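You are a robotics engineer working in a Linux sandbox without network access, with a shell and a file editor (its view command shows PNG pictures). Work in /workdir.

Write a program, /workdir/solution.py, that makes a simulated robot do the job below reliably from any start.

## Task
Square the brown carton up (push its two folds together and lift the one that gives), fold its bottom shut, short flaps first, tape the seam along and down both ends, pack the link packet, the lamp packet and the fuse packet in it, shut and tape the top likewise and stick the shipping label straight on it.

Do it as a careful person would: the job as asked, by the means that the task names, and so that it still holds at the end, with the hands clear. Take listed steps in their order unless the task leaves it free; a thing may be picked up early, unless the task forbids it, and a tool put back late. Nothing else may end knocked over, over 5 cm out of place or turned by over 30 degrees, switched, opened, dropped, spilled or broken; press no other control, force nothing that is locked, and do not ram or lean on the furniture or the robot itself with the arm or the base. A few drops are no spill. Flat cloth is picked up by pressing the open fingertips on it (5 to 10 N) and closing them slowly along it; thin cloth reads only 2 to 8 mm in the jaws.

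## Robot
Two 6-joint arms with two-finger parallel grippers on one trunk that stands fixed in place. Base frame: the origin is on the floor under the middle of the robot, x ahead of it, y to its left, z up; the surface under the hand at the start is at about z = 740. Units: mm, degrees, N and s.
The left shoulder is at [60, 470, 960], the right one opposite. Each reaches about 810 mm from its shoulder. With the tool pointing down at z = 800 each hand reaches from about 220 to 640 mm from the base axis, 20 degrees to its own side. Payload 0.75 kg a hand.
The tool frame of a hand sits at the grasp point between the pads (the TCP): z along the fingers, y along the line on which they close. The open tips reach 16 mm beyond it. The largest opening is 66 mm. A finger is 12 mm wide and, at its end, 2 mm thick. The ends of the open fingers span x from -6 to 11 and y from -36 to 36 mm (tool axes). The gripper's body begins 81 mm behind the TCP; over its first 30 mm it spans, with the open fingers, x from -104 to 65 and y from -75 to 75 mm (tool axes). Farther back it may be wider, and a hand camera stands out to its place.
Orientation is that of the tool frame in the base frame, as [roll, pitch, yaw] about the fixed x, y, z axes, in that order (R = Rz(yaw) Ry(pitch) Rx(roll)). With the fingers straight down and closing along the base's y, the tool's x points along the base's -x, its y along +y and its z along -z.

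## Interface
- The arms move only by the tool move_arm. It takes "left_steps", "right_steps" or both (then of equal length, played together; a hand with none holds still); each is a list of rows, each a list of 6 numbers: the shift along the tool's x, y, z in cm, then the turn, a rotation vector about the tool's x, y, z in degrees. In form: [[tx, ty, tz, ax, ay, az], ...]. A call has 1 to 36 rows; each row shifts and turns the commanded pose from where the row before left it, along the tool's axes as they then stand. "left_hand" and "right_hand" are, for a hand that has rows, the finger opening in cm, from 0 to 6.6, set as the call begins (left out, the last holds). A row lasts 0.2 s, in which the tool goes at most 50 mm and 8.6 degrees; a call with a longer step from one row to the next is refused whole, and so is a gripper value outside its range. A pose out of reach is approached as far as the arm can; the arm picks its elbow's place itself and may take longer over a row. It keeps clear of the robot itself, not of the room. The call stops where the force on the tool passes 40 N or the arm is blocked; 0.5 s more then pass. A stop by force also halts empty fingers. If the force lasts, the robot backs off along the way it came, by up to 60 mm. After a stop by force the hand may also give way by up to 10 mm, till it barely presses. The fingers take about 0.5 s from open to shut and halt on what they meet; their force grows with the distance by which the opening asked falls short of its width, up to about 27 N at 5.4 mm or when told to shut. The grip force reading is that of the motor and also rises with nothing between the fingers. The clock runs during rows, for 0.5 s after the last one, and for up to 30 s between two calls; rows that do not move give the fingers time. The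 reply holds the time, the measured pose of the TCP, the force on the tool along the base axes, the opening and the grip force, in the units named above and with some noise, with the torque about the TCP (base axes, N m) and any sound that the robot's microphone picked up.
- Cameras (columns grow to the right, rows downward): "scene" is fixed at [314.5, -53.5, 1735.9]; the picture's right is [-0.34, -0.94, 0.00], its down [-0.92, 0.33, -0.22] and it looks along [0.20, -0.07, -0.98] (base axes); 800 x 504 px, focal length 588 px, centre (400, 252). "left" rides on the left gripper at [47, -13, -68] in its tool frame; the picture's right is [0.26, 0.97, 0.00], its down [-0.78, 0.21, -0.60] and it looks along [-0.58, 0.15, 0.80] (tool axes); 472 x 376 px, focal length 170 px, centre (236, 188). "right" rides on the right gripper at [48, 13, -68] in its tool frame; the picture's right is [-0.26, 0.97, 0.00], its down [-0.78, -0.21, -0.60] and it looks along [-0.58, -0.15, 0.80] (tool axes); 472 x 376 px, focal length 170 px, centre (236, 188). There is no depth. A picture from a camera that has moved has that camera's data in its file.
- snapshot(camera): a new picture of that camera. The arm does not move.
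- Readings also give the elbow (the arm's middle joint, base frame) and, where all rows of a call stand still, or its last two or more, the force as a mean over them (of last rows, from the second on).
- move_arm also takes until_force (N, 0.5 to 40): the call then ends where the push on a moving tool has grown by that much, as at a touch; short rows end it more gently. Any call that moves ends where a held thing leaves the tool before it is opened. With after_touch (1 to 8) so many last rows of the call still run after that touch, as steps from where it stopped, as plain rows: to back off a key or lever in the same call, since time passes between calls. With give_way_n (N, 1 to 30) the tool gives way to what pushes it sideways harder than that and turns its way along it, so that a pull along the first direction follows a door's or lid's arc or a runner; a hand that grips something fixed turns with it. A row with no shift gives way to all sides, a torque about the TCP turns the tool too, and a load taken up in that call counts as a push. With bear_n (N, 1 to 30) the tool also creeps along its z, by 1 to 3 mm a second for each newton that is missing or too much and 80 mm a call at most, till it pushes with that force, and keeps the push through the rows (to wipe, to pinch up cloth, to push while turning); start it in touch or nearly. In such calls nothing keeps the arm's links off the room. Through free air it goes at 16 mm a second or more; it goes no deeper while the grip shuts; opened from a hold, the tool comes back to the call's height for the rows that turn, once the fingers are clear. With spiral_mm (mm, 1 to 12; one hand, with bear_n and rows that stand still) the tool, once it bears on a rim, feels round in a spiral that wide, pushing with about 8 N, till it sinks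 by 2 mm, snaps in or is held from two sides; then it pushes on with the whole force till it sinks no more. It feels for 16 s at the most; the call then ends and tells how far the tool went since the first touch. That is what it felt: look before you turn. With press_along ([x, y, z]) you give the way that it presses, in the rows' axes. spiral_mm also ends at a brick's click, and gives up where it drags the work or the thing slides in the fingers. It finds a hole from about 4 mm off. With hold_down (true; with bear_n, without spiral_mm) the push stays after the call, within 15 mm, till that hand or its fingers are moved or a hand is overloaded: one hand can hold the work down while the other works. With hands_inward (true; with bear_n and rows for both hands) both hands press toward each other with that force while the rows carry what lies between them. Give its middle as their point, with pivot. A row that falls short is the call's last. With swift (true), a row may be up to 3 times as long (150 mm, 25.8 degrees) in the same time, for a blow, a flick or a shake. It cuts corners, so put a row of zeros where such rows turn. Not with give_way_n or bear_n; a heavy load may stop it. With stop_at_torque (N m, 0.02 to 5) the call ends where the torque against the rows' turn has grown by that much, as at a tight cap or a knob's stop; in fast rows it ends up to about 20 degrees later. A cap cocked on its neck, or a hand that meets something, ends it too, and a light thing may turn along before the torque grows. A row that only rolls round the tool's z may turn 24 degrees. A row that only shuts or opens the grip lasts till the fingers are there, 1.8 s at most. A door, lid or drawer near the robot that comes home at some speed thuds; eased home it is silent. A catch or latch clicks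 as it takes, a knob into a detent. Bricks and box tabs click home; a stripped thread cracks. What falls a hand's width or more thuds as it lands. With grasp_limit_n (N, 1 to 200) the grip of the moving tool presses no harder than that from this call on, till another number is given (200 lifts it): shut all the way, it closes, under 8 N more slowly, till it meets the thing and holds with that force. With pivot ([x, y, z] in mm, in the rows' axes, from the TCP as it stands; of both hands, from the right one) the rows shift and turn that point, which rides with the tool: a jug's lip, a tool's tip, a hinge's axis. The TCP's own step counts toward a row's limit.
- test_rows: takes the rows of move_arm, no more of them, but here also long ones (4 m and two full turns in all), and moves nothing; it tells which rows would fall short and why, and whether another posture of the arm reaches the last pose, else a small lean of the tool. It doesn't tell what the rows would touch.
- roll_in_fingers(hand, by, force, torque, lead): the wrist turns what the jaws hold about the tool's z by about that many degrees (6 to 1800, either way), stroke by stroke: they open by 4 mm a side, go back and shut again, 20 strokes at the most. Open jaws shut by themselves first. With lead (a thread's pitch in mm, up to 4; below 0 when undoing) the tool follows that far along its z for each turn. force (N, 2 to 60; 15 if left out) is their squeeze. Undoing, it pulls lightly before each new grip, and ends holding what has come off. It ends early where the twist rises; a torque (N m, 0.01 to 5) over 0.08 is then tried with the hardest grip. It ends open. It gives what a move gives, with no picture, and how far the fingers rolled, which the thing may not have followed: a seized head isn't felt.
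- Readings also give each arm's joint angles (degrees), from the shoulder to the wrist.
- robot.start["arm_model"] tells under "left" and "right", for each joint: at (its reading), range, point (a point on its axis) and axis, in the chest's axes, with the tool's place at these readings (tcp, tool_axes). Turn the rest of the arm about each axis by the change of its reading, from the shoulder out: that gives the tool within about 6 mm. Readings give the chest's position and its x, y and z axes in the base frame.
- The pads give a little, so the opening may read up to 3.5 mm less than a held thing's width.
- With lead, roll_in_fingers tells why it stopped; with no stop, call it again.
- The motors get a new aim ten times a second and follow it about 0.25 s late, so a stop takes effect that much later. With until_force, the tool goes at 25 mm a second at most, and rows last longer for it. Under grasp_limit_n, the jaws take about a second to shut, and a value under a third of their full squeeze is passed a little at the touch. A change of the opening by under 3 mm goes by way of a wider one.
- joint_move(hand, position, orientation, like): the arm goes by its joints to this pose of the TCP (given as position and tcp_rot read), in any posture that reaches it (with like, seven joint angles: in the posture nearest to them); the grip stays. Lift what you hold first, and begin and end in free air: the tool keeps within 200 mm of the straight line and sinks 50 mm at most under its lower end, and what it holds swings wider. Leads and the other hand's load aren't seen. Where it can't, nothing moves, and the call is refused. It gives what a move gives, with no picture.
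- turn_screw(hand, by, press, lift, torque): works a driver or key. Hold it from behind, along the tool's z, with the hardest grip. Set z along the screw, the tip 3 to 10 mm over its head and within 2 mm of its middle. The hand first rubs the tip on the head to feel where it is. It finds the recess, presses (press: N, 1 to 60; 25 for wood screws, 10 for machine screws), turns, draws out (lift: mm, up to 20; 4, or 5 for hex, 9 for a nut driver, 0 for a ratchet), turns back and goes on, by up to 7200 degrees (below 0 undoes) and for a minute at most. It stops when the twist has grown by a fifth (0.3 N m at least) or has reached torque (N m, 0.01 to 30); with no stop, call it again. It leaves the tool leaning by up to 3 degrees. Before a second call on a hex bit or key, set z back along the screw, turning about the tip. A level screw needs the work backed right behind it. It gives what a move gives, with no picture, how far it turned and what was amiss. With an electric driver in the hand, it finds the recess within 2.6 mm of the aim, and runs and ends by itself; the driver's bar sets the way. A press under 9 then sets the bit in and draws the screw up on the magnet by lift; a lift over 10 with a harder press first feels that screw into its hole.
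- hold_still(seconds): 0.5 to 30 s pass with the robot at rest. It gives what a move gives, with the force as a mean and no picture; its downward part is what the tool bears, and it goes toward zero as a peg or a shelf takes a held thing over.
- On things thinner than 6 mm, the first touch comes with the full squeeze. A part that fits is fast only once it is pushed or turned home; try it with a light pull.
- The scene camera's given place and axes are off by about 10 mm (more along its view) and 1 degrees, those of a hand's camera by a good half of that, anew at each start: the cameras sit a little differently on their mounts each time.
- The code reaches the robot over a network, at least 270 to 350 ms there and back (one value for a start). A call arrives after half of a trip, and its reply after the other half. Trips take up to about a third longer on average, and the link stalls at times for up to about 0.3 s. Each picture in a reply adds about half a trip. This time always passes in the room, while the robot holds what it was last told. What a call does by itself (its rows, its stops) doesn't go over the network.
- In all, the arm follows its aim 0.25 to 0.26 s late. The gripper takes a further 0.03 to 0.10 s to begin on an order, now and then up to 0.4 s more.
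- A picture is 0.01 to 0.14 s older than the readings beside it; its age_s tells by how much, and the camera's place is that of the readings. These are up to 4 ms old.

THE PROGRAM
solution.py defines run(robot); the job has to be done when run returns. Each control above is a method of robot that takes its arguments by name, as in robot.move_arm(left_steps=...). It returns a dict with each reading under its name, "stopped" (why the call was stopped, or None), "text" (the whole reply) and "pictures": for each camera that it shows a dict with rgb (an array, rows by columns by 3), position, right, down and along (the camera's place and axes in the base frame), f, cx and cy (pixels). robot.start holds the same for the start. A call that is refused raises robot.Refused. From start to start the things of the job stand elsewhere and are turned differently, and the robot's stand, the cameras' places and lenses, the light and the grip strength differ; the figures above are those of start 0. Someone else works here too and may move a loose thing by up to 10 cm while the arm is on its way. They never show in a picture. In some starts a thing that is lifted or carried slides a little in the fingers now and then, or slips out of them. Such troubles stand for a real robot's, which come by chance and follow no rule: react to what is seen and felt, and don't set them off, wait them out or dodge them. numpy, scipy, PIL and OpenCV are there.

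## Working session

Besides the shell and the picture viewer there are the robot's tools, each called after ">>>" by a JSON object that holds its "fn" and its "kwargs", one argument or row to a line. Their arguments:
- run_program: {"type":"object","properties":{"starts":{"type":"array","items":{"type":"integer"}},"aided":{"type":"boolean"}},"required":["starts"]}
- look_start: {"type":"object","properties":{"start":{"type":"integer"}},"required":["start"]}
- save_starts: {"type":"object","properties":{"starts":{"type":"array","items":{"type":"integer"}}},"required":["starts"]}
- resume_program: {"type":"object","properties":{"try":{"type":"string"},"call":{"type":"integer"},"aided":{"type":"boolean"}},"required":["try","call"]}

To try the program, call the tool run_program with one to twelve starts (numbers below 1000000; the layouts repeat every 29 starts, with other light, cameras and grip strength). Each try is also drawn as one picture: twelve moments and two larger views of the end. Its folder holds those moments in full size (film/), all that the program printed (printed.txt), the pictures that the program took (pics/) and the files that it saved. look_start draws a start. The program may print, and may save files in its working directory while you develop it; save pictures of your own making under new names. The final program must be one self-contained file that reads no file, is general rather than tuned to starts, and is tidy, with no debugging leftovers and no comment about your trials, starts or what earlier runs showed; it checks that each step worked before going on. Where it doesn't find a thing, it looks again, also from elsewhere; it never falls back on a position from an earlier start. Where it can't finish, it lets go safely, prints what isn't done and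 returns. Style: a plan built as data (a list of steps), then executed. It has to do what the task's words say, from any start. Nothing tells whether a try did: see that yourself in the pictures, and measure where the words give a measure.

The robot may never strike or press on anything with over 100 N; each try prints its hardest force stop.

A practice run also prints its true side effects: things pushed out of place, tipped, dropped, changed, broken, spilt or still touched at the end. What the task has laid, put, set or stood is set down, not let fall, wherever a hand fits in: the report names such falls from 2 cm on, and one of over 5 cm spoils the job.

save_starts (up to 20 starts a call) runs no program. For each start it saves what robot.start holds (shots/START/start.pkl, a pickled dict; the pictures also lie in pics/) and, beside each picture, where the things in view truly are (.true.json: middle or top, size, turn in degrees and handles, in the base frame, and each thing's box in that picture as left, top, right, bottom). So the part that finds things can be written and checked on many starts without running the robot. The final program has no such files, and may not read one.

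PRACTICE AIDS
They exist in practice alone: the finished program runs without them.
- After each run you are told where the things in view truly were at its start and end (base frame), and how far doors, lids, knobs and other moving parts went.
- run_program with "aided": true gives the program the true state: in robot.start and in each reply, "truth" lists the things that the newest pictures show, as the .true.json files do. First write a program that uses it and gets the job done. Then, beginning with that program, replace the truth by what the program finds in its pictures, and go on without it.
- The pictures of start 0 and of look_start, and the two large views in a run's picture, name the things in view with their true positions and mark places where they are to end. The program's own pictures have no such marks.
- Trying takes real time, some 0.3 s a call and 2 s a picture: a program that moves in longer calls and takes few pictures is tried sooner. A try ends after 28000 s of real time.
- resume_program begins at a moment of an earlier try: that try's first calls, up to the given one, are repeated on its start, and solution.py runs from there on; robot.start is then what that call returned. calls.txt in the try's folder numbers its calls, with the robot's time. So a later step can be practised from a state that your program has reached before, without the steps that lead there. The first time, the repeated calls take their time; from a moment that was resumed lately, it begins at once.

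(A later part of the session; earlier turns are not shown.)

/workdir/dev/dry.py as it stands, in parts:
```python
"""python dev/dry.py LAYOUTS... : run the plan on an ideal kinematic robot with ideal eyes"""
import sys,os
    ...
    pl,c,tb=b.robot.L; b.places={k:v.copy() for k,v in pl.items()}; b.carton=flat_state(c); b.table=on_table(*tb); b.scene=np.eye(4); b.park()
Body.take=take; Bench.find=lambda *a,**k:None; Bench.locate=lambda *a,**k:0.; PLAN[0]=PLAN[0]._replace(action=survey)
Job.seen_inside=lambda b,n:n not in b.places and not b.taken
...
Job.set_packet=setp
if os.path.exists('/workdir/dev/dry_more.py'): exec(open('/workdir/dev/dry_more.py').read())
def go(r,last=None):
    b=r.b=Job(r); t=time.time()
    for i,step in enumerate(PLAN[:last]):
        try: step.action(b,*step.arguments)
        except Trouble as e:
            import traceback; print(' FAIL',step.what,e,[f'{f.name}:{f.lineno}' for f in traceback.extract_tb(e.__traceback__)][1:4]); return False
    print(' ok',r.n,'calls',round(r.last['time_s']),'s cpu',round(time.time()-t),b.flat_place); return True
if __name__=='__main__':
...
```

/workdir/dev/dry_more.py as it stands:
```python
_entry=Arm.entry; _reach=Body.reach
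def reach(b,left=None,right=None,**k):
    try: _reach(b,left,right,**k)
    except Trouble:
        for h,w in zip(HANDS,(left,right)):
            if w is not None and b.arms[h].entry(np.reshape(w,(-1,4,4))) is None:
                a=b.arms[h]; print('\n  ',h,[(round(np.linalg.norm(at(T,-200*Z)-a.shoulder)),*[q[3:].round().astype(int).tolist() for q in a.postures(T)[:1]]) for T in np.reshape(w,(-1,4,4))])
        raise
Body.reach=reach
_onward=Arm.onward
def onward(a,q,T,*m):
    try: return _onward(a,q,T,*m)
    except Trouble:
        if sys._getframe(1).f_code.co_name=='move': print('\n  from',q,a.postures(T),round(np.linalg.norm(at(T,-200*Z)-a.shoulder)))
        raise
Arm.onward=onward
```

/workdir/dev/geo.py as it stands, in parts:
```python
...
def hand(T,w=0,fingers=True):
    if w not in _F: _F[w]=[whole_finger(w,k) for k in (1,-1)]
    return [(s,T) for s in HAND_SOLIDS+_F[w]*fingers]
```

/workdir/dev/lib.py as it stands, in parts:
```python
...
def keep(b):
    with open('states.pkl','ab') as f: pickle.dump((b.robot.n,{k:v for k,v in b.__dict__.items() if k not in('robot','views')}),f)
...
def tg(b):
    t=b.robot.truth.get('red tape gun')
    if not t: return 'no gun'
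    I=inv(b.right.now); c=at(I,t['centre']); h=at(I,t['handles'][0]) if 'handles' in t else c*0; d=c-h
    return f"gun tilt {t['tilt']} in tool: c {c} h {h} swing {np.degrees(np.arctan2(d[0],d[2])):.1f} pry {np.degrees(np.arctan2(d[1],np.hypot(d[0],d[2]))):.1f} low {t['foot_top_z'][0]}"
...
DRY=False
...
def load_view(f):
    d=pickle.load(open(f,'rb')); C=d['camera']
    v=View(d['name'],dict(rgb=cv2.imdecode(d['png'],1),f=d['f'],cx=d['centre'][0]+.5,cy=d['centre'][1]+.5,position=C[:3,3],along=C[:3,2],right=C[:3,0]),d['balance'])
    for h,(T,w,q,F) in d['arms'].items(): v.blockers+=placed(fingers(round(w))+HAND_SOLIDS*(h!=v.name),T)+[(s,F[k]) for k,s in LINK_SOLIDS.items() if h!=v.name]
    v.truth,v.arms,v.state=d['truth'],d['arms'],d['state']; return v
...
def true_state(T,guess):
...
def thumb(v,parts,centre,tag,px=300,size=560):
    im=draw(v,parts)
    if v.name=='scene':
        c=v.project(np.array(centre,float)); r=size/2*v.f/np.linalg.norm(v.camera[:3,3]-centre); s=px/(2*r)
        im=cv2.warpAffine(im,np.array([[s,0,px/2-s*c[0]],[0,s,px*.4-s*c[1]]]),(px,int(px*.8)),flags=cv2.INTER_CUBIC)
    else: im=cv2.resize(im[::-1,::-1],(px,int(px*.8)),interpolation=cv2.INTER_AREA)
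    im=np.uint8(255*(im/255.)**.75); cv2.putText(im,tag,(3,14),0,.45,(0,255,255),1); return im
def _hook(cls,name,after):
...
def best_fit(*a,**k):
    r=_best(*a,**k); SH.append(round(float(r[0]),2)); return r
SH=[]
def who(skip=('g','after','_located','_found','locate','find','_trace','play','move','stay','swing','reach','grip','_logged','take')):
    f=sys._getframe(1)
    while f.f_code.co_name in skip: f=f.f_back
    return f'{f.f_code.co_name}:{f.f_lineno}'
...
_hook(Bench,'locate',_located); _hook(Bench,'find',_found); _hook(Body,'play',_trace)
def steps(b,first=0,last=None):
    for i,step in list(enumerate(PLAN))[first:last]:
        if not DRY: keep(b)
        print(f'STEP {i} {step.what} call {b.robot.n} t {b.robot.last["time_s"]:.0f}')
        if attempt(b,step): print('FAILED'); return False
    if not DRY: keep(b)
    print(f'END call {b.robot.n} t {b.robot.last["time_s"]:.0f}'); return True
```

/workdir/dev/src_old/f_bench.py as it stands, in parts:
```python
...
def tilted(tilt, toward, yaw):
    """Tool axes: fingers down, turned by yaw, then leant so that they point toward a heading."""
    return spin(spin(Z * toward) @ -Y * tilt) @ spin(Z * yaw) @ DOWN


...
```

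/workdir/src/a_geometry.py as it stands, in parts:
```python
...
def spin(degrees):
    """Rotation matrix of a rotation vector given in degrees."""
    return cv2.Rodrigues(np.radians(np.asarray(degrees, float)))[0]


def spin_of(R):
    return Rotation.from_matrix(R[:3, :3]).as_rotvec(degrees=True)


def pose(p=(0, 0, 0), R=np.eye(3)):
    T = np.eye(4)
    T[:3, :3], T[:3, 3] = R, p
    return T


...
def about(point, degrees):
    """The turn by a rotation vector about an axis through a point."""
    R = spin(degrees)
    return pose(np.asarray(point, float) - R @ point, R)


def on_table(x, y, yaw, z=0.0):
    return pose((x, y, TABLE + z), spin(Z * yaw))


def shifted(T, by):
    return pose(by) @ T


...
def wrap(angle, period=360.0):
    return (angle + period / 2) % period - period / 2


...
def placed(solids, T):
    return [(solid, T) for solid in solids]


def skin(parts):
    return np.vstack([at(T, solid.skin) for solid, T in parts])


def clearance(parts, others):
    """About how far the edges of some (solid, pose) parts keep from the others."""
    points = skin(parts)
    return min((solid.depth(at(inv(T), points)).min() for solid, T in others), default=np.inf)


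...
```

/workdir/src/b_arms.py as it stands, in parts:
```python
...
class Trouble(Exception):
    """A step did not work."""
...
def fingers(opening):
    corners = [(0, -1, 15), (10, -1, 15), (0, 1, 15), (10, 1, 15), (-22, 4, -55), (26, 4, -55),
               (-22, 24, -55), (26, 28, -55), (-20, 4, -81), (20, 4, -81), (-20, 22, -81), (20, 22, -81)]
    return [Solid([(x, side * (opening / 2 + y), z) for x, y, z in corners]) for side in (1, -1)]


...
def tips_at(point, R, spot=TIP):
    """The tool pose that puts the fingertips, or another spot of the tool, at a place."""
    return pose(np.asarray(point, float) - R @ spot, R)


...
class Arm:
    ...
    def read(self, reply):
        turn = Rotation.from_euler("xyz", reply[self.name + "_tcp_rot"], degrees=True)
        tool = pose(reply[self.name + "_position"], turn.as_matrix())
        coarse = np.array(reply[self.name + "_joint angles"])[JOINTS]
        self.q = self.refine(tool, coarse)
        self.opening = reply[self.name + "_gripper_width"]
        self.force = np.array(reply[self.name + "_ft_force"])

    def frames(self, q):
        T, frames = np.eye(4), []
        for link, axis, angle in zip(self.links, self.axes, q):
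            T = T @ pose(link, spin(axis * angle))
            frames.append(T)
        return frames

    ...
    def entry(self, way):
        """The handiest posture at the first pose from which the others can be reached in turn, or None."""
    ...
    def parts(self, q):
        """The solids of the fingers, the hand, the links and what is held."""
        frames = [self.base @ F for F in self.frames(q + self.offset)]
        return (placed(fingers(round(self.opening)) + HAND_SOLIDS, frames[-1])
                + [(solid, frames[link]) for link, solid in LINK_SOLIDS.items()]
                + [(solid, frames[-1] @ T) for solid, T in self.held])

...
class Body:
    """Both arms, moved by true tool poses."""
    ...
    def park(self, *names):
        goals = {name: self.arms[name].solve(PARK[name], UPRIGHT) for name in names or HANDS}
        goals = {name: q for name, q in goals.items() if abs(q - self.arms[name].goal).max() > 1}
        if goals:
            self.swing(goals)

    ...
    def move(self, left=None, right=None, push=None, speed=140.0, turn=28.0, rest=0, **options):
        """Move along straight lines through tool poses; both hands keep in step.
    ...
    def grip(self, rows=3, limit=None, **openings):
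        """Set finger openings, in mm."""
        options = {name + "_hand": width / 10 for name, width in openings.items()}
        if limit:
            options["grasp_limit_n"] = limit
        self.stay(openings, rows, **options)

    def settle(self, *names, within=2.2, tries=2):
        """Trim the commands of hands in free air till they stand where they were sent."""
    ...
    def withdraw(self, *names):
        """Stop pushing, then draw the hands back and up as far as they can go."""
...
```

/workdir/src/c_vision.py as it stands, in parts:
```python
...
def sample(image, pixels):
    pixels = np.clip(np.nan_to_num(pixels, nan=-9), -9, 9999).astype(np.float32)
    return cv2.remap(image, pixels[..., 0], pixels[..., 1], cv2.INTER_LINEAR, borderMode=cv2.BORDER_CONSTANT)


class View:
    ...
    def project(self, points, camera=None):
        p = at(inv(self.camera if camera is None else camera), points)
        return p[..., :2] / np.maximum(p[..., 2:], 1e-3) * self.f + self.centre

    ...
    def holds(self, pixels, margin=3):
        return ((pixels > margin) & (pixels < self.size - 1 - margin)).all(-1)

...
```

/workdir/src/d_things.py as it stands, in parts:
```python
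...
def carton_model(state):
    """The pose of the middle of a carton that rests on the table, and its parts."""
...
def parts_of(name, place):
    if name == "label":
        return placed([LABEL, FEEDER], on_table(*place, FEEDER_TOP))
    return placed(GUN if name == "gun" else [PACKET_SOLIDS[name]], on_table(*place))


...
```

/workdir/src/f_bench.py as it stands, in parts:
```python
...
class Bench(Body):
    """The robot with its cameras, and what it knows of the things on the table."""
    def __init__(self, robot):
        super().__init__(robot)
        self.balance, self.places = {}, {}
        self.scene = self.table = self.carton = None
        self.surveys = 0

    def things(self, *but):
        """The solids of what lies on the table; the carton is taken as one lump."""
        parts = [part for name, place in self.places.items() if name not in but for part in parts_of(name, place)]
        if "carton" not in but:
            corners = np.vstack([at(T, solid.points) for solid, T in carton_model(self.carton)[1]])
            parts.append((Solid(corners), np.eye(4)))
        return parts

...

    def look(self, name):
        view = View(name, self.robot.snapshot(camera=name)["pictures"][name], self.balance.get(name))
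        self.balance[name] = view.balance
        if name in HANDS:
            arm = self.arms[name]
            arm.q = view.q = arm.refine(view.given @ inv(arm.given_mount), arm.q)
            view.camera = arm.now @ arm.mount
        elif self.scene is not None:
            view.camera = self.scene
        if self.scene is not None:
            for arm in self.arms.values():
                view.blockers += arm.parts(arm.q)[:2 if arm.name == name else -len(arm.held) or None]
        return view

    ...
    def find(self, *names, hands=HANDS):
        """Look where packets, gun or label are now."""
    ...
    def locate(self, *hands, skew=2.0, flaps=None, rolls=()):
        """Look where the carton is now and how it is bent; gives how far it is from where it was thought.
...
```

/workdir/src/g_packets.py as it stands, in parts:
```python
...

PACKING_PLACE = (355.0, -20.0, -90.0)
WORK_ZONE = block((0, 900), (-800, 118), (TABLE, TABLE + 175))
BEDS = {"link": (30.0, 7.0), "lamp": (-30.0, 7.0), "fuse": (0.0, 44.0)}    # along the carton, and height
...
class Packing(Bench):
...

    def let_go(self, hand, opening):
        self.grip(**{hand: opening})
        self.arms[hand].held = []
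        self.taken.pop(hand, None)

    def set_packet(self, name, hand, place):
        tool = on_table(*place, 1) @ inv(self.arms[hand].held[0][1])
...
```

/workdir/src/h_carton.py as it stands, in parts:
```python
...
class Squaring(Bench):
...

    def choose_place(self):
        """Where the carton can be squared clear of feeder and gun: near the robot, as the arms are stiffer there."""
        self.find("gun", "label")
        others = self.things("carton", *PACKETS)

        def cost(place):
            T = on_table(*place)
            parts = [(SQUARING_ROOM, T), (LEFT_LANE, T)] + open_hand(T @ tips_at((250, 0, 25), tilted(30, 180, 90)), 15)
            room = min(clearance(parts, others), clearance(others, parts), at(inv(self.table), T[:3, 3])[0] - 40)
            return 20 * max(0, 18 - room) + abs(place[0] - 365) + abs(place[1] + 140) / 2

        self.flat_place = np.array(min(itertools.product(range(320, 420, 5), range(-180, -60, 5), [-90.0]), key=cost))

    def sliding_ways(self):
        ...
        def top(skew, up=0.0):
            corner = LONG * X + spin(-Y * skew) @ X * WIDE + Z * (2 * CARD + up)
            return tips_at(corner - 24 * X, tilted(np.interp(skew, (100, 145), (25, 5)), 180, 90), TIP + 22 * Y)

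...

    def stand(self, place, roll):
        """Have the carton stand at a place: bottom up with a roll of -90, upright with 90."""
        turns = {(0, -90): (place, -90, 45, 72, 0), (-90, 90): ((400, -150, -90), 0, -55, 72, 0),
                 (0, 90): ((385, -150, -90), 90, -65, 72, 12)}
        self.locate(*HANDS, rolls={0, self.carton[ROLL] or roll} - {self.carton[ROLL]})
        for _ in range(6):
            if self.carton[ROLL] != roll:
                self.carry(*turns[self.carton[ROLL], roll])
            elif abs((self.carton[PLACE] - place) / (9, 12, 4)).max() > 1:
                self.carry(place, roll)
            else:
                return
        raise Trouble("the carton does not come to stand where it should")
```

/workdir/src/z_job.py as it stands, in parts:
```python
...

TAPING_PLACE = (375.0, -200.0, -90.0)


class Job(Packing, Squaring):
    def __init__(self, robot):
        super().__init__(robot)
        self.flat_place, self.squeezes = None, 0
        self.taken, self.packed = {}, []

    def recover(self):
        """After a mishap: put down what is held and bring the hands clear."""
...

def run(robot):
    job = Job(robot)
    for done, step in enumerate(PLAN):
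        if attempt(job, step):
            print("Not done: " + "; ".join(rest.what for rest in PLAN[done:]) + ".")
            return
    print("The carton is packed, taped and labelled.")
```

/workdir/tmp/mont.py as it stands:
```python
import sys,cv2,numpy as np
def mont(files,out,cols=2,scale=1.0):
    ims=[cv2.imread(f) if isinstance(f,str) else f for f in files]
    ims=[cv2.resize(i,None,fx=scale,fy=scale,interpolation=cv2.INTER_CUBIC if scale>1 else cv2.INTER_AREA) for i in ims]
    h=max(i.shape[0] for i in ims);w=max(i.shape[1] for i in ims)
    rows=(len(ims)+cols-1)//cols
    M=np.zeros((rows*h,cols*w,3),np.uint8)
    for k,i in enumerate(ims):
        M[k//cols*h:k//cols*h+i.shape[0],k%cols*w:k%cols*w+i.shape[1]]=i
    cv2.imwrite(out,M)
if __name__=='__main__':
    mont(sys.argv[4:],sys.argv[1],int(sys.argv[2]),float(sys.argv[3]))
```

```bash
cd /workdir
ls runs/039_start35/v2* | xargs -n1 basename | tr '\n' ' '; cat > tmp/t_tape.py <<'E'
import sys; sys.path.insert(0,'/workdir/dev')
from lib import *
np.set_printoptions(precision=2)
def rim(s): return pose(carton_model(s)[0][:3,3]+48*Z,spin(Z*s[2]))
ims=[]
for a in sys.argv[1:]:
    k,f=a[0],a[1:]; v=load_view(f); F=rim(true_state(v.truth,v.state))
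    P=np.array([[(x,y,3.5) for y in (-45,0,45)] for x in np.linspace(-97,97,9)] if k=='t' else [[(int(k+'1')*103.5,y,z) for y in (-45,0,45)] for z in np.arange(-8,-80,-10)])
    t=sample(v.tone,v.project(at(F,P))); print(a[-16:],'b',t[:,1,1]-t[:,::2,1].mean(1),'on',t[1,1],'off',t[1,0]); ims.append(thumb(v,[],F[:3,3],a[-14:],380,330))
mont(ims,'tmp/a.png',4)
E
python tmp/t_tape.py +runs/039_start35/v217_right.pkl truns/039_start35/v227_scene.pkl -runs/038_start35/v239_left.pkl
```

```text
v217_right.pkl v227_scene.pkl v228_right.pkl v241_scene.pkl 5/v217_right.pkl b [-0.72 -0.69 -0.69 -0.68 -0.63 -0.12  0.16  0.16] on [ 0.61 -0.94  0.08] off [0. 0. 0.]
5/v227_scene.pkl b [-0.51 -0.47 -0.5  -0.52 -0.53 -0.47 -0.46 -0.41 -0.42] on [ 0.64 -0.99  0.22] off [ 0.4  -0.53  0.16]
35/v239_left.pkl b [-0.26 -0.16 -0.01 -0.01  0.01 -0.   -0.02  0.02] on [ 0.49 -0.67 -0.49] off [ 0.39 -0.52 -0.62]
```

View /workdir/tmp/a.png

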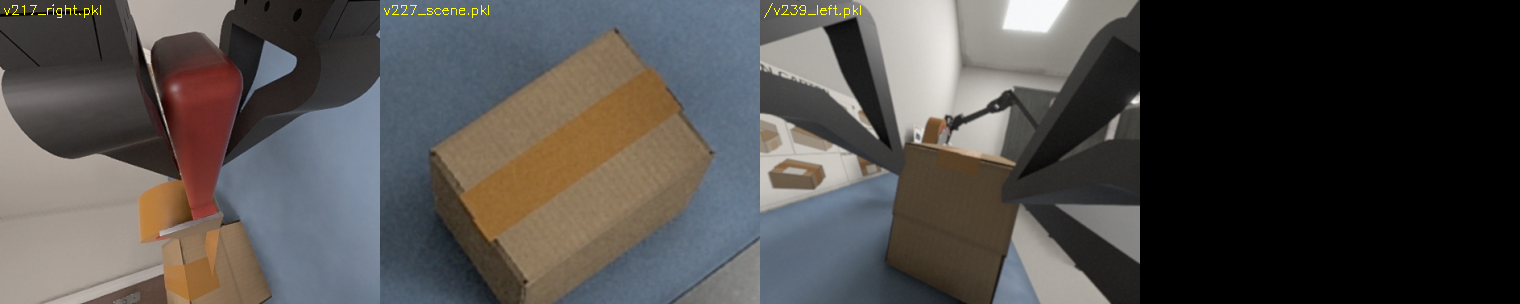

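```bash
cd /workdir && cat > src/i_flaps.py <<'E'
# ---------------------------------------------------------------- folding the flaps
# Places and poses here are in the rim's frame. A side is -1 for near or left, 1 for far or right.

SIDE = {"left": -1, "right": 1}
NEAR, FAR = -1, 1
HOLD = -18 * Z


def on_short(side, angle, r, off=0.0, y=0.0):
    """The tool with its fingertips on a short flap that is folded by angle, r from its hinge."""
    tilt = np.interp(angle, (0, 90, 122), (50, 42, 35))
    toe = angle < 90 - tilt
    point = (side * LONG / 2, y, -4) + spin(-Y * side * angle) @ (side * (CARD + off), 0, r + 10 * toe)
    return tips_at(point, tilted(tilt, 90 + 90 * side), TOE if toe else HEEL)


def on_long(side, x, angle, r, off=0.0):
    """A point on a long flap's outer face."""
    return (x, side * WIDE / 2, 0) + spin(X * side * angle) @ (0, side * (CARD + off), r)


def fork(short, near, off=0.0, out=0.0):
    """The left hand astride the near long flap, with its inner fingertip on the short flap."""
    return about(-Y * WIDE / 2, -X * near) @ shifted(on_short(-1, short, 36, off, -WIDE / 2 - 1), -out * X)


def on_far(angle, off=0.0):
    return tips_at(on_long(FAR, 15, angle, 52, off), spin(X * (angle / 6 - 30)) @ tilted(42, 180), HEEL)


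def on_near(angle, r, off=0.0):
    """The shut left fingers lie almost flat, so that reaching across the seam they hold both flaps."""
    return tips_at(on_long(NEAR, -38, angle, r, off + 3), tilted(62, 62, 187))


class Folding(Bench):
    """Shutting the upper end of the carton."""

    def flap_index(self, side):
        return FLAPS[self.upper_end].start + (0 if side == self.upper_end else 2)

    def flap(self, side):
        return self.carton[self.flap_index(side)]

    def bear(self, direction, force):
        return self.rim[:3, :3] @ direction * force

    def splay(self, side):
        """Bend a long flap outward, as it leans into the way of the short ones."""
        start = self.flap(side)
        way = [self.rim @ tips_at(on_long(side, 30, angle, 58, -CARD) + up * Z, tilted(25, 180, 90))
               for angle, up in ((start + 22, 45), (start + 22, 0), (-14 - start, 0), (12, 0), (12, 45))]
        self.reach(right=way, right_hand=0)
        self.move(right=way, speed=60)

    def fold_shorts(self):
        """Fold both short flaps in beyond square, so that they stay nearly shut."""
        self.locate(*HANDS, flaps=25)
        if max(self.flap(NEAR), self.flap(FAR)) > 30:
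            return
        for side in (NEAR, FAR):
            if self.flap(side) > 3 and self.upper_end not in self.creased:
                self.splay(side)
                self.locate(*HANDS, flaps=8)
        angles = (0, 0, 10, 20, 30, 40, 50, 60, 75, 90, 105, 122)
        ways = {name: self.rim @ [on_short(side, 0, 33, 25)] + 0 for name, side in SIDE.items()}
        ways = {name: [self.rim @ on_short(side, a, 33, 20 * (k == 0)) for k, a in enumerate(angles)]
                for name, side in SIDE.items()}
        self.reach(**ways, left_hand=2.8, right_hand=2.8)
        self.settle(*HANDS)
        self.move(**ways, speed=50, rest=2, push={
            name: [self.bear(spin(-Y * side * a) @ X, -side * np.interp(a, (0, 20, 50, 90), (0, 9, 9, 6))) for a in angles]
            for name, side in SIDE.items()})
        if max(gap(arm.now, arm.aimed)[0] for arm in self.arms.values()) > 18:
            raise Trouble("a short flap does not fold")
        self.creased.add(self.upper_end)
        self.move(**{name: [self.rim @ on_short(side, a, 33, 10 * (a < 60)) for a in (90, 70, 55)]
                     for name, side in SIDE.items()}, push={name: 0 * Z for name in HANDS}, speed=60)
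        self.carton[FLAPS[self.upper_end]][1::2] = 80

    def catch_shorts(self):
        """Hold the short flaps down and tip the near long flap over them."""
        near = self.flap(NEAR)
        self.reach(left=self.rim @ [fork(55, near, 10, 55), fork(91, near), fork(89, 42)],
                   right=self.rim @ [on_short(1, 55, 45, 10, 25), on_far(0), on_far(90)], left_hand=2.8, right_hand=0)
        self.locate("left", flaps=3)
        near = self.flap(NEAR)
        self.move(left=self.rim @ fork(55, near, 10, 45), right=self.rim @ on_short(1, 55, 45, 10, 25))
        self.settle(*HANDS)
        self.move(left=self.rim @ fork(55, near, 10), speed=70)
        self.move(left=self.rim @ [fork(a, near) for a in (70, 91)],
                  right=self.rim @ [on_short(1, a, 45, 0, 25) for a in (70, 97)],
                  push={name: -2 * Z for name in HANDS}, speed=40, rest=1)
        self.move(left=self.rim @ fork(89, near), left_hand=0, grasp_limit_n=200, rest=3)
        self.move(left=self.rim @ fork(89, 42), turn=20, rest=1)
        self.move(right=shifted(self.right.aimed, 100 * Z), push={"right": 0 * Z})

    def fold_longs(self):
        """Fold the far long flap, then the near one, and end with the left fingers holding both down."""
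        forked, far = max(self.flap(NEAR), self.flap(FAR)) <= 30, self.flap(FAR)
        way = [shifted(on_far(far, 15), 45 * Z), on_far(far, 10), on_far(90)]
        if forked:
            self.catch_shorts()
        else:
            self.reach(right=self.rim @ way, right_hand=0)
        self.move(right=self.rim @ way[:2])
        self.settle("right")
        angles = np.linspace(far, 90, 6)
        pushes = np.array([self.bear(spin(X * max(a, 35)) @ Y, -8 * (a != far)) for a in angles])
        self.move(right=self.rim @ [on_far(a) for a in angles], left=[self.left.aimed] * len(angles), speed=35,
                  push={"right": pushes, "left": (pushes * (-0.7, -0.7, 0) - 2 * Z) * forked})
        self.move(push={"right": -20 * Z}, rest=1)
        if at(inv(self.rim) @ self.right.now, HEEL)[2] > 17:
            raise Trouble("the far flap does not fold")
        if forked:
            self.move(left=self.rim @ fork(89, 25), push={"left": 0 * Z})
            self.move(left=self.rim @ fork(89, 25) @ pose(-9 * Y), left_hand=2.2, rest=1)
            self.move(left=self.rim @ fork(89, 25, 0, 45) @ pose((0, -9, -20)), speed=50)
            self.carton[self.flap_index(NEAR)] = 18
        self.carton[self.flap_index(FAR)] = 90
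        self.fold_near()

    def fold_near(self):
        def hover():
            near = self.flap(NEAR)
            return self.rim @ [shifted(on_near(near, 55, 30), 25 * Z), on_near(near, 55, 10), on_near(90, 82)]

        self.reach(left=hover(), left_hand=0)
        self.locate("left", flaps=8)
        self.reach(left=hover())
        self.move(left=hover()[1])
        self.settle("left")
        angles = np.linspace(self.flap(NEAR), 90, 7)
        self.move(left=self.rim @ [on_near(a, 55) for a in angles], speed=50, rest=1,
                  push={"left": [self.bear(spin(-X * a) @ Y, 7 * (a != angles[0])) for a in angles]})
        self.move(left=self.rim @ [on_near(90, 55, 14), on_near(90, 82, 16)], push={"left": 0 * Z}, speed=50, rest=1)
        self.settle("left")
        self.move(left=self.rim @ on_near(90, 82), push={"left": -8 * Z}, speed=30, rest=1)
        self.move(push={"left": HOLD, "right": 0 * Z})
        self.move(right=self.rim @ [on_far(90, 30), tips_at((150, 0, 90), tilted(25, 180))], right_hand=6.6)
        self.carton[FLAPS[self.upper_end]] = 90
        self.locate("right", flaps=12)
        if min(self.flap(NEAR), self.flap(FAR)) < 72:
            raise Trouble("the long flaps are not held down")
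        self.carton[FLAPS[self.upper_end]] = 90


E
sed -i '/on_short(side, 0, 33, 25)\] + 0/d' src/i_flaps.py
cat > src/j_tape.py <<'E'
# ---------------------------------------------------------------- taping

PIVOT, GUN_GRIP, GUN_HEAD = np.array([3.0, 0, 11]), np.array([-85.0, -17, 28]), 153 * X
# The roller's way in the rim's frame: x, z, the gun's lean, the way it pushes (0 is along x, 90 down) and how hard.
OVER_THE_TOP = ((90, 85, 45, 0, 0), (-40, 75, 42, 0, 0), (-138, 45, 35, 0, 0), (-138, 0, 22, 0, 0), (-128, -52, 9, 0, 0))
UP_THE_FIRST_END = ((-115, -52, 9, 0, 11), (-115, -40, 11, 0, 11), (-115, -20, 14, 0, 11), (-115, 6, 21, 0, 9),
                    (-111, 14, 26, 45, 8), (-100, 17, 30, 90, 10), (-86, 15, 32, 90, 13))
ALONG_THE_SEAM = ((92, 15, 48, 90, 13), (94, 17, 50, 90, 0), (122, 15, 72, 90, 0), (122, -2, 80, 180, 0))
DOWN_THE_LAST_END = ((115, -2, 80, 180, 4), (115, -2, 80, 180, 10), (115, -8, 80, 180, 10), (115, -52, 80, 180, 10))
OFF_THE_BLADE = ((116, -52, 60, 180, 3), (160, -45, 45, 180, 0), (215, 75, 45, 180, 0))


def gun_in_hand(numbers):
    """The gun's pose in the tool, from its shifts along the tool's x and z and its turns about y and x."""
    across, along, swing, pry = numbers
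    return pose((across, 0, along), spin((pry, swing, 0)) @ np.column_stack([Z, Y, -X])) @ pose((98, 17, -29))


def raising(place, angle, tilt, up=0.0):
    """The tool on the gun's handle while that is raised by angle about the head; it swivels between the pads."""
    return on_table(*place, up) @ tips_at(at(about(GUN_HEAD, Y * angle), GUN_GRIP), tilted(tilt, 0), PIVOT)


def tape_seen(views, points, aside):
    """For each point, whether some picture shows it more orange than the card to both sides of it."""
    seen = np.zeros(len(points), bool)
    for view in views:
        pixels = view.project(np.stack([points, points + aside, points - aside]))
        tone = sample(view.tone, pixels)
        orange = tone[..., 0] - tone[..., 1]
        card = np.clip(np.median(orange[1:]), 0.8, 1.05)
        seen |= view.holds(pixels[0]) & (orange[0] > card + 0.15)
    return seen


class Taping(Folding):
    """Taping the upper end with the gun in the right hand, while the left one holds the carton."""

    def gauge_gun(self):
        """Look how the gun sits in the hand."""
        view = self.look("right")
        share, numbers = best_fit([view], lambda p: placed(GUN[:2], self.right.now @ gun_in_hand(p)),
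                                  [(2, 0, swing, 0) for swing in (0, -14, 14)], (4, 8, 6, 2), "red tape", None,
                                  (18, 12, 8, 5, 4))
        if share < 0.2 or abs(self.right.opening - 22) > 4:
            raise Trouble("the gun does not sit right in the hand")
        self.right.held = placed(GUN, gun_in_hand(numbers))
        self.roller = pose(at(gun_in_hand(numbers), (143, -51, 29)), spin(Y * numbers[2]))

    def take_gun(self):
        def way():
            return [raising(self.places["gun"], *stop) for stop in (
                (0, 0, 75), (0, 0), (10, 8), (20, 20), (30, 35), (42, 48), (54, 36), (66, 24), (66, 24, 30))]

        self.reach(right=shifted(way()[0], 50 * Z), right_hand=6.6)
        self.find("gun", hands=("right",))
        self.reach(right=way())
        self.move(right=way()[1], right_hand=5, speed=80)
        self.settle("right")
        self.grip(6, 200, right=0)
        if abs(self.right.opening - 22) > 3:
            raise Trouble("the gun's handle is not in the fingers")
        lift, self.taken["right"] = way()[2:], ("gun", self.places.pop("gun"))
        self.right.held = placed(GUN, gun_in_hand((2, 0, 0, 0)))
        self.move(right=lift + [pose((420, lift[-1][1, 3], TABLE + 330), DOWN)], speed=90)
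        self.gauge_gun()

    def put_gun_back(self):
        place = self.taken["right"][1]
        self.right.spot = TIP
        way = [raising(place, *stop) for stop in ((66, 24, 50), (56, 34, 10), (56, 34, -2), (55, 15, -2), (45, 0, -2),
                                                  (35, 0, -2), (25, 0, -2), (15, 0, -2), (7, 0, -2), (0, 0, -2))]
        self.reach(right=way)
        self.move(right=way, speed=80, rest=1)
        self.let_go("right", 50)
        self.places["gun"] = place
        self.move(right=raising(place, 0, 0, 125), right_hand=6.6)
        self.find("gun", hands=("right",))

    def roller_poses(self, stops):
        return [self.rim @ pose((x, 0, z), spin(Y * lean) @ tilted(0, 90)) @ inv(self.roller) for x, z, lean, _, _ in stops]

    def roll(self, stops, speed=35.0):
        """Take the roller through its stops; the left hand bears against it."""
        pushes = np.array([self.bear(spin(Y * way) @ X, force) for *_, way, force in stops])
        self.move(right=self.roller_poses(stops), left=[self.left.aimed] * len(stops), speed=speed, rest=1,
                  push={"right": pushes, "left": HOLD - pushes * (0.5, 0.5, 0)})

    def lay_tape(self):
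        """Up the left end, along the seam and down the right end; the left hand makes way once the roller is on top."""
        self.reach(right=self.roller_poses(OVER_THE_TOP + UP_THE_FIRST_END + ALONG_THE_SEAM + DOWN_THE_LAST_END))
        self.gauge_gun()
        self.right.spot = self.roller[:3, 3]
        self.roll(OVER_THE_TOP, 110)
        self.gauge_gun()
        self.roll(OVER_THE_TOP[-1:])
        self.settle("right")
        self.sounds = []
        self.roll(UP_THE_FIRST_END[:1])
        self.roll(UP_THE_FIRST_END[1:], 25)
        self.move(push={"left": 0 * Z}, rest=1)
        self.move(left=self.rim @ [on_near(90, 82, 16), on_near(90, 20, 14)], speed=70)
        self.settle("left")
        self.move(left=self.rim @ [on_near(90, 20)] * 2, push={"left": [-4 * Z, HOLD]}, speed=30)
        self.roll(ALONG_THE_SEAM)
        self.roll(DOWN_THE_LAST_END, 22)
        self.roll(OFF_THE_BLADE, 90)
        self.withdraw("left")
        if "rip" not in self.sounds:
            raise Trouble("no tape has come off the gun")

    def check_tape(self):
        self.reach(**{name: self.rim @ tips_at((side * 190, 0, 10), tilted(48, 90 + 90 * side))
                      for name, side in SIDE.items()}, left_hand=6.6, right_hand=6.6)
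        self.locate(*HANDS, flaps=12)
        views = self.views(*HANDS)
        stretches = {"along the seam": np.linspace((-94, 0, CARD), (94, 0, CARD), 24),
                     **{f"down the {name} end": np.linspace((side * 103.5, 0, -6), (side * 103.5, 0, -36), 8)
                        for name, side in SIDE.items()}}
        for where, points in stretches.items():
            if tape_seen(views, at(self.rim, points), 46 * self.rim[:3, 1]).mean() < 0.87:
                self.park()
                views += self.views()
                if tape_seen(views, at(self.rim, points), 46 * self.rim[:3, 1]).mean() < 0.87:
                    raise Trouble(f"tape is missing {where}")
        self.carton[FLAPS[self.upper_end]] = 90


E
cat > src/k_label.py <<'E'
# ---------------------------------------------------------------- the label

LABEL_SPOT = pose((0, -35, CARD))       # in the rim's frame: along the seam, on the near half
LABEL_GRIP = -35 * X


def on_label(point, tilt, skew):
    """The tool with its pads above and below the label, in the label's frame; skew turns it in their plane."""
    return tips_at(point, tilted(tilt, 0, -90) @ spin(Y * skew))


def label_in_hand(skew, numbers):
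    """The held label's pose in the tool, from how far it has slid along and across, drooped and turned."""
    along, across, droop, turn = numbers
    return (inv(on_label(0 * X, 90, skew)) @ pose(R=spin(Y * droop) @ spin(Z * turn))
            @ pose((along, across, 0) - LABEL_GRIP))


class Labelling(Folding):
    """The left hand peels the label off and lays it down; the right one presses it on."""

    def peeling_way(self, skew):
        T = on_table(*self.places["label"], FEEDER_TOP)
        return [T @ on_label((x, 0, z), 68, skew) for x, z in ((-100, 35), (-68, 3), (-35, -2), (-65, 0), (-135, 12))]

    def laying_way(self, skew, sits=(0, 0, 0, 0)):
        """Down along an arc about the label's far end, which touches first."""
        along, across, _, turn = sits
        T = self.rim @ LABEL_SPOT @ pose((50, -across, 0), spin(-Z * turn))
        return [T @ on_label(spin(Y * angle) @ -X * (84 + along) + up * Z, 52, skew)
                for angle, up in ((46, 25), (46, 0), (35, 0), (20, 0), (10, 0), (3, 0))]

    def gauge_label(self, skew):
        """Look how the label sits in the left hand."""
        share, sits = best_fit(self.views("right"), lambda p: [(LABEL, self.left.now @ label_in_hand(skew, p))],
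                               [(0, 0, 8, turn) for turn in (0, -12, 12)], (4, 6, 5, 8), "white", None, (14, 9, 5, 3))
        if share < 0.2:
            raise Trouble("the label is not in the fingers")
        return sits

    def peel_label(self):
        self.park()
        self.find("label")
        for skew in sorted(range(-40, 41, 5), key=abs):
            if all(self.left.entry([shifted(tool, (8, -8, 0)) for tool in way]) is not None
                   for way in (self.peeling_way(skew), self.laying_way(skew))):
                break
        self.reach(left=self.peeling_way(skew), left_hand=6.6)
        self.find("label", hands=("left",))
        way = self.peeling_way(skew)
        self.reach(left=way)
        self.move(left=way[1], left_hand=2.4, speed=60)
        self.settle("left")
        self.move(left=way[2], speed=40)
        self.settle("left")
        self.grip(5, 200, left=0)
        self.taken["left"] = ("label", skew)
        self.move(left=way[3:], speed=40)
        self.left.held = [(LABEL, label_in_hand(skew, (0, 0, 8, 0)))]

    def stick_label(self):
        def dab(x, z=0.0):
            return self.rim @ LABEL_SPOT @ tips_at((x, 0, z), tilted(25, 180), HEEL)

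        if "left" not in self.taken:
            self.peel_label()
        skew = self.taken["left"][1]
        self.reach(right=[dab(125, 45), dab(-40)], right_hand=6.6)
        self.locate("right")
        self.reach(left=self.laying_way(skew))
        self.settle("left")
        way = self.laying_way(skew, self.gauge_label(skew))
        self.move(left=way[0], speed=40)
        self.settle("left")
        self.move(left=way[1:], speed=40, rest=1)
        self.move(right=dab(20, 22), right_hand=3)
        self.move(right=dab(20), push={"right": -8 * Z}, speed=40, rest=2)
        self.let_go("left", 6)
        self.move(left=shifted(way[-1], self.bear(X, -30)), speed=30)
        self.move(left=shifted(way[-1], self.bear(X, -110) + 70 * Z))
        places = (20, 0, -20, -40, 40)
        self.move(right=[dab(x, z) for x in places for z in (12, 0, 0, 12)][3:], speed=60,
                  push={"right": [-force * Z for _ in places for force in (0, 3, 9, 0)][3:]})
        self.move(right=dab(110, 70), right_hand=6.6)

    def check_label(self):
        self.park("left")
        self.locate("right")
        share, (along, across, turn) = fit(
            self.views("right"), lambda p: [(LABEL, self.rim @ LABEL_SPOT @ pose((*p[:2], 0), spin(Z * p[2])))],
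            (0, 0, 0), (12, 12, 8), "white", None, (16, 10, 5, 3))
        if share < 0.4 or abs(turn) > 8 or max(abs(along) - 35, -across) > 12:
            raise Trouble("the label does not lie straight on the carton")


E
python - <<'E'
p='src/z_job.py'; s=open(p).read()
s=s.replace('''TAPING_PLACE = (375.0, -200.0, -90.0)


class Job(Packing, Squaring):''','''class Job(Packing, Squaring, Taping, Labelling):''')
s=s.replace('''        self.flat_place, self.squeezes = None, 0
        self.taken, self.packed = {}, []
''','''        self.stations, self.squeezes, self.creased = {}, 0, set()
        self.packed, self.roller = [], None
''')
a=s.index('Step = '); b=s.index('def run(')
s=s[:a]+'''# A step's actions, each with its arguments, are begun again from the first one if any of them fails.
Step = collections.namedtuple("Step", "what actions tries", defaults=(4,))
SHUT_AND_TAPE = [(Job.fold_shorts,), (Job.fold_longs,), (Job.take_gun,), (Job.lay_tape,), (Job.put_gun_back,),
                 (Job.check_tape,)]
PLAN = [
    Step("look the table over", [(Job.survey,), (Job.choose_stations,)]),
    Step("lay the packets aside", [(Job.make_room,)]),
    Step("square the carton up", [(Job.square,)], tries=6),
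    Step("shut and tape its bottom", [(Job.stand, "taping", -90), *SHUT_AND_TAPE], tries=5),
    Step("turn it over", [(Job.stand, "packing", 90)]),
    *(Step(f"pack the {name} packet", [(Job.stand, "packing", 90), (Job.pack, name)]) for name in PACKETS),
    Step("shut and tape its top", [(Job.stand, "taping", 90), *SHUT_AND_TAPE], tries=5),
    Step("stick the label on", [(Job.stick_label,)]),
    Step("see that the label is straight", [(Job.check_label,)], tries=2),
    Step("bring the hands clear", [(Job.park,)]),
]


def attempt(job, step):
    """Try a step till it has worked; gives whether it has."""
    for _ in range(step.tries):
        try:
            for action, *arguments in step.actions:
                action(job, *arguments)
            return True
        except (Trouble, job.robot.Refused) as error:
            print(f"Trying to {step.what}: {error}.")
        for _ in range(2):
            with contextlib.suppress(Trouble, job.robot.Refused):
                job.recover()
                break
    return False


'''+s[b:].replace("if attempt(","if not attempt(")
open(p,'w').write(s)

p='src/h_carton.py'; s=open(p).read()
s=s.replace('''    def choose_place(self):
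        """Where the carton can be squared clear of feeder and gun: near the robot, as the arms are stiffer there."""
        self.find("gun", "label")
''','''    def choose_stations(self):
        """Where the carton is worked on: clear of feeder and gun, and near the robot, where both arms reach."""
''')
s=s.replace('''        self.flat_place = np.array(min(itertools.product(range(320, 420, 5), range(-180, -60, 5), [-90.0]), key=cost))
''','''        edge, feeder = self.table[0, 3], skin(parts_of("label", self.places["label"]))[:, 0].min()
        self.stations = {
            "flat": np.array(min(itertools.product(range(320, 420, 5), range(-180, -60, 5), [-90.0]), key=cost)),
            "turning": np.array([max(385, edge + 90), -160, -90.0]),
            "taping": np.array([max(360, edge + 84), -200, -90.0]),
            "packing": np.array([min(max(355, edge + 60), feeder - 92), -20, -90.0])}
''')
s=s.replace("self.flat_place",'self.stations["flat"]')
s=s.replace('''    def stand(self, place, roll):
        """Have the carton stand at a place: bottom up with a roll of -90, upright with 90."""
        turns = {(0, -90): (place, -90, 45, 72, 0), (-90, 90): ((400, -150, -90), 0, -55, 72, 0),
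                 (0, 90): ((385, -150, -90), 90, -65, 72, 12)}''','''    def stand(self, station, roll):
        """Have the carton stand at a station: bottom up with a roll of -90, upright with 90."""
        place, turning = self.stations[station], self.stations["turning"]
        turns = {(0, -90): (place, -90, 45, 72, 0), (-90, 90): (turning + 10 * X, 0, -55, 72, 0),
                 (0, 90): (turning, 90, -65, 72, 12)}''')
open(p,'w').write(s)

p='src/g_packets.py'; s=open(p).read()
s=s.replace("PACKING_PLACE = (355.0, -20.0, -90.0)\n","").replace("self.flat_place",'self.stations["flat"]')
lg='''    def let_go(self, hand, opening):
        self.grip(**{hand: opening})
        self.arms[hand].held = []
        self.taken.pop(hand, None)

'''
s=s.replace(lg,""); open(p,'w').write(s)
p='src/f_bench.py'; s=open(p).read()
s=s.replace("    def look(self, name):",lg+"    def look(self, name):").replace("self.balance, self.places = {}, {}","self.balance, self.places, self.taken = {}, {}, {}")
open(p,'w').write(s)

p='dev/lib.py'; s=open(p).read()
s=s[:s.index('def steps(')]+'''def _named(f):
    def g(b,*a):
        if not DRY: keep(b)
        print(f'DO {f.__name__} {" ".join(map(str,a))} call {b.robot.n} t {b.robot.last["time_s"]:.0f}')
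        try: f(b,*a)
        except Trouble:
            import traceback; print('  at',[f'{f.name}:{f.lineno}' for f in traceback.extract_tb(sys.exc_info()[2]) if f.name!='g'][:4],b.robot.n); raise
    return g
def steps(b,first=0,last=None,skip=0,tries=None,upto=None):
    for i,step in list(enumerate(PLAN))[first:last]:
        if not DRY: keep(b)
        print(f'STEP {i} {step.what} call {b.robot.n} t {b.robot.last["time_s"]:.0f}')
        acts=[(_named(f),*a) for f,*a in step.actions][skip if i==first else 0:upto]
        if not attempt(b,step._replace(actions=acts,tries=tries or step.tries)): print('FAILED'); return False
    if not DRY: keep(b)
    print(f'END call {b.robot.n} t {b.robot.last["time_s"]:.0f}'); return True
def _gun(b,r):
    o=f'[{b.robot.n}] gun {who()} roller {b.roller[:3,3]} swing {spin_of(b.roller)[1]:.1f} {SH[-1]} w{b.right.opening}'
    if 'red tape gun' in b.robot.truth: o+=f" err {at(b.right.held[0][1],[0,0,29])-at(inv(b.right.now),b.robot.truth['red tape gun']['centre'])} true swing {tg(b).split('swing')[1][:5]}"
    print(o)
def _label(b,r,*a):
    t=b.robot.truth.get('shipping label'); print(f'[{b.robot.n}] label',r,SH[-1],t and (at(inv(b.rim),t['centre']),wrap(t['yaw']-b.carton[2],90),t.get('tilt')))
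_hook(Taping,'gauge_gun',_gun); _hook(Labelling,'gauge_label',_label)
'''
open(p,'w').write(s)
p='dev/dry.py'; s=open(p).read()
s=s.replace("PLAN[0]=PLAN[0]._replace(action=survey)","PLAN[0].actions[0]=(survey,)")
s=s.replace("        try: step.action(b,*step.arguments)\n","        try:\n            for f,*a in step.actions: f(b,*a)\n").replace("b.flat_place)","[v[:2].round().tolist() for v in b.stations.values()]); report()")
open(p,'w').write(s)
open('dev/dry_more.py','a').write('''
def gg(b): b.roller=pose(at(gun_in_hand((2,0,0,0)),(143,-51,29)))
Job.gauge_gun=gg; Job.gauge_label=lambda b,s:(0,0,0,0); Bench.views=lambda *a:[]; lib.tape_seen=lambda v,p,a:np.ones(3); lib.fit=lambda *a:(1,(0,0,0))
_play=Body.play; WORST={}
def play(b,track,**k):
    f=sys._getframe(1)
    while f.f_code.co_name in('move','stay','grip','roll','settle'): f=f.f_back
    if f.f_code.co_name!='swing' and os.environ.get('V'):
        w=f'{f.f_code.co_name}:{f.f_lineno}'; n=len(next(iter(track.values())))
        for i in list(range(0,n,3))+[n-1]:
            Q={h:track[h][i][0] if h in track else a.goal for h,a in b.arms.items()}; P={h:a.parts(Q[h]) for h,a in b.arms.items()}
            vals={'arms':min(clearance(P['left'],P['right']),clearance(P['right'],P['left']))-15}
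            for h in track:
                a=b.arms[h]; vals[h[0]+'reach']=588-np.linalg.norm(a.frames(Q[h])[4][:3,3]-a.shoulder); vals[h[0]+'q5']=abs(Q[h][4])-10
                vals[h[0]+'things']=clearance(P[h][2:9],b.things('carton')+placed(FURNITURE,np.eye(4)))-3
                C=carton_model(b.carton)[1]
                if f.f_code.co_name in('pack','stick_label','peel_label','pick_packet','check_tape','lay_tape'): vals[h[0]+'carton']=min(clearance(P[h][2:9],C),clearance(C,P[h][2:9]))-3
            for key,v in vals.items():
                if v<0: WORST[w,key]=min(WORST.get((w,key),0),v)
    return _play(b,track,**k)
Body.play=play
def report():
    if WORST: print('    '+', '.join(f'{w} {k} {v:.0f}' for (w,k),v in WORST.items()))
    WORST.clear()
''')
E
V=1 python dev/dry.py 20 0 9 2>&1 | cut -c1-1200
```

```text
0 [298.9 274.3   0.1]   link l 0 [321. 224.   0.]   fuse l 0 [393. 224.   0.]   lamp r 38 [321. 104.   0.]   lamp l 0 [465. 225.   0.]
   right [(410, [0, 55, -4]), (400, [0, 43, -4]), (383, [1, 39, -5]), (362, [3, 30, -7]), (338, [11, 15, -15]), (338, [51, 5, -55]), (427, [5, 31, -7]), (521, [2, 58, -4]), (533, [2, 63, -4])]
 FAIL shut and tape its bottom the right hand cannot reach all that it has to ['take_gun:57', 'reach:3', 'reach:308']
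9 [245.5 324.2  -0.2]   lamp l 0 [267. 274.  -0.]
   right [(375, [0, 52, -14]), (363, [0, 39, -14]), (347, [3, 36, -17]), (328, [11, 28, -25]), (306, [35, 17, -48]), (306, [79, 13, -91]), (394, [16, 30, -26]), (486, [6, 54, -14]), (499, [5, 59, -13])]
 FAIL shut and tape its bottom the right hand cannot reach all that it has to ['take_gun:57', 'reach:3', 'reach:308']
```

```bash
cd /workdir && python - <<'E'
p='src/j_tape.py'; s=open(p).read()
s=s.replace("(0, 0, 75), (0, 0), (10, 8), (20, 20), (30, 35), (42, 48), (54, 36), (66, 24), (66, 24, 30))]","(0, 0, 75), (0, 0), (12, 0), (25, 0), (40, 5), (55, 14), (55, 20, 50))]")
s=s.replace('''        self.move(right=lift + [pose((420, lift[-1][1, 3], TABLE + 330), DOWN)], speed=90)
        self.gauge_gun()
''','''        self.move(right=lift, speed=90)
        tilt = 22
        for _ in range(4):
            self.move(right=tips_at((535, lift[-1][1, 3], TABLE + 300), tilted(tilt, 0)), rest=2)
            swing = self.gauge_gun()
            if swing > -5:
                return
            tilt = min(62, tilt - swing)
''')
s=s.replace("for swing in (0, -14, 14)], (4, 8, 6, 2), \"red tape\", None,\n                                  (18","for swing in (0, -14, -28, 14)], (4, 8, 6, 2), \"red tape\",\n                                  None, (18")
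s=s.replace('''"""Look how the gun sits in the hand."""''','''"""Look how the gun sits in the hand; gives by how much it has swung past the fingers' line."""''')
s=s.replace('''spin(Y * numbers[2]))
''','''spin(Y * numbers[2]))
        return numbers[2]
''')
s=s.replace('''    def take_gun(self):
''','''    def take_gun(self):
        """Raise the gun by its handle, and tilt the hand till its weight has swung it in line with the fingers."""
''')
s=s.replace('''        place = self.taken["right"][1]
        self.right.spot = TIP
        way = [raising(place, *stop) for stop in ((66, 24, 50), (56, 34, 10), (56, 34, -2), (55, 15, -2), (45, 0, -2),
''','''        place, tilt = self.taken["right"][1], 26 + spin_of(self.roller)[1]
        self.right.spot = TIP
        way = [raising(place, *stop) for stop in ((64, tilt, 45), (64, tilt, -2), (56, 12, -2), (45, 0, -2),
''')
open(p,'w').write(s)
p='src/z_job.py'; s=open(p).read()
s=s.replace("self.packed, self.roller = [], None","self.packed, self.roller = [], np.eye(4)"); open(p,'w').write(s)
E
sed -i 's/(143,-51,29)))$/(143,-51,29))); return 0/' dev/dry_more.py
V=1 python dev/dry.py 20 0 9 2>&1 | cut -c1-1200
```

```text
0 [298.9 274.3   0.1]   link l 0 [321. 224.   0.]   fuse l 0 [393. 224.   0.]   lamp r 38 [321. 104.   0.]   lamp l 0 [465. 225.   0.]Traceback (most recent call last):
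  File "/workdir/dev/dry.py", line 60, in <module>
    r=Fake(int(k)); print(k,r.L[2],end=''); go(r,int(sys.argv[1]))
                                            ~~^^^^^^^^^^^^^^^^^^^^
  File "/workdir/dev/dry.py", line 54, in go
    for f,*a in step.actions: f(b,*a)
                              ~^^^^^^
  File "/workdir/src/j_tape.py", line 112, in lay_tape
    self.move(left=self.rim @ [on_near(90, 20)] * 2, push={"left": [-4 * Z, HOLD]}, speed=30)
    ~~~~~~~~~^^^^^^^^^^^^^^^^^^^^^^^^^^^^^^^^^^^^^^^^^^^^^^^^^^^^^^^^^^^^^^^^^^^^^^^^^^^^^^^^
  File "/workdir/src/b_arms.py", line 321, in move
    forces = np.broadcast_to((push or {}).get(name, arm.push), (len(poses), 3))
    return _broadcast_to(array, shape, subok=subok, readonly=True)
    it = np.nditer(
        (array,), flags=['multi_index', 'refs_ok', 'zerosize_ok'] + extras,
        op_flags=['readonly'], itershape=shape, order='C')
ValueError: operands could not be broadcast together with remapped shapes [original->remapped]: (2,3)  and requested shape (1,3)
```

```bash
cd /workdir && python - <<'E'
p='src/b_arms.py'; s=open(p).read()
s=s.replace('''                forces = np.broadcast_to((push or {}).get(name, arm.push), (len(poses), 3))
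                ways[name] = [(arm.aimed, arm.push)] + list(zip(poses, forces))
''','''                forces = np.reshape((push or {}).get(name, arm.push), (-1, 3))
                ways[name] = [(arm.aimed, arm.push)] + [(poses[:k + 1][-1], forces[:k + 1][-1])
                                                        for k in range(max(len(poses), len(forces)))]
''')
open(p,'w').write(s)
p='src/j_tape.py'; s=open(p).read()
s=s.replace("self.rim @ [on_near(90, 20)] * 2","self.rim @ on_near(90, 20)").replace(" left=[self.left.aimed] * len(stops),","")
open(p,'w').write(s)
p='src/i_flaps.py'; s=open(p).read()
s=s.replace(" left=[self.left.aimed] * len(angles),","")
open(p,'w').write(s)
E
V=1 python dev/dry.py 20 0 9 2>&1 | cut -c1-1200 | tail -12
```

```text
0 [298.9 274.3   0.1]   link l 0 [321. 224.   0.]   fuse l 0 [393. 224.   0.]   lamp r 38 [321. 104.   0.]   lamp l 0 [465. 225.   0.]
  from [-34.8   8.   71.6  43.  121.7 -18.4] [] 537
 FAIL shut and tape its bottom the right hand cannot reach [ 385. -561. 1177.] ['lay_tape:115', 'roll:94', 'move:334']
9 [245.5 324.2  -0.2]   lamp l 0 [267. 274.  -0.]
  from [-36.8   4.1  76.6  42.  122.1 -21. ] [] 523
 FAIL shut and tape its bottom the right hand cannot reach [ 362. -561. 1177.] ['lay_tape:115', 'roll:94', 'move:334']
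```

```bash
cd /workdir && sed -i 's/(215, 75, 45, 180, 0))/(205, 50, 35, 180, 0))/' src/j_tape.py && V=1 python dev/dry.py 20 0 9 2>&1 | cut -c1-1200 | tail -12
```

```text
0 [298.9 274.3   0.1]   link l 0 [321. 224.   0.]   fuse l 0 [393. 224.   0.]   lamp r 38 [321. 104.   0.]   lamp l 0 [465. 225.   0.]
   left [(609,), (568, [-16, 79, 63]), (558, [-17, 69, 66])]
 FAIL pack the lamp packet the left hand cannot reach all that it has to ['pack:145', 'reach:3', 'reach:308']
9 [245.5 324.2  -0.2]   lamp l 0 [267. 274.  -0.]
   left [(607,), (566, [-16, 79, 63]), (556, [-17, 69, 66])]
 FAIL pack the lamp packet the left hand cannot reach all that it has to ['pack:145', 'reach:3', 'reach:308']
```

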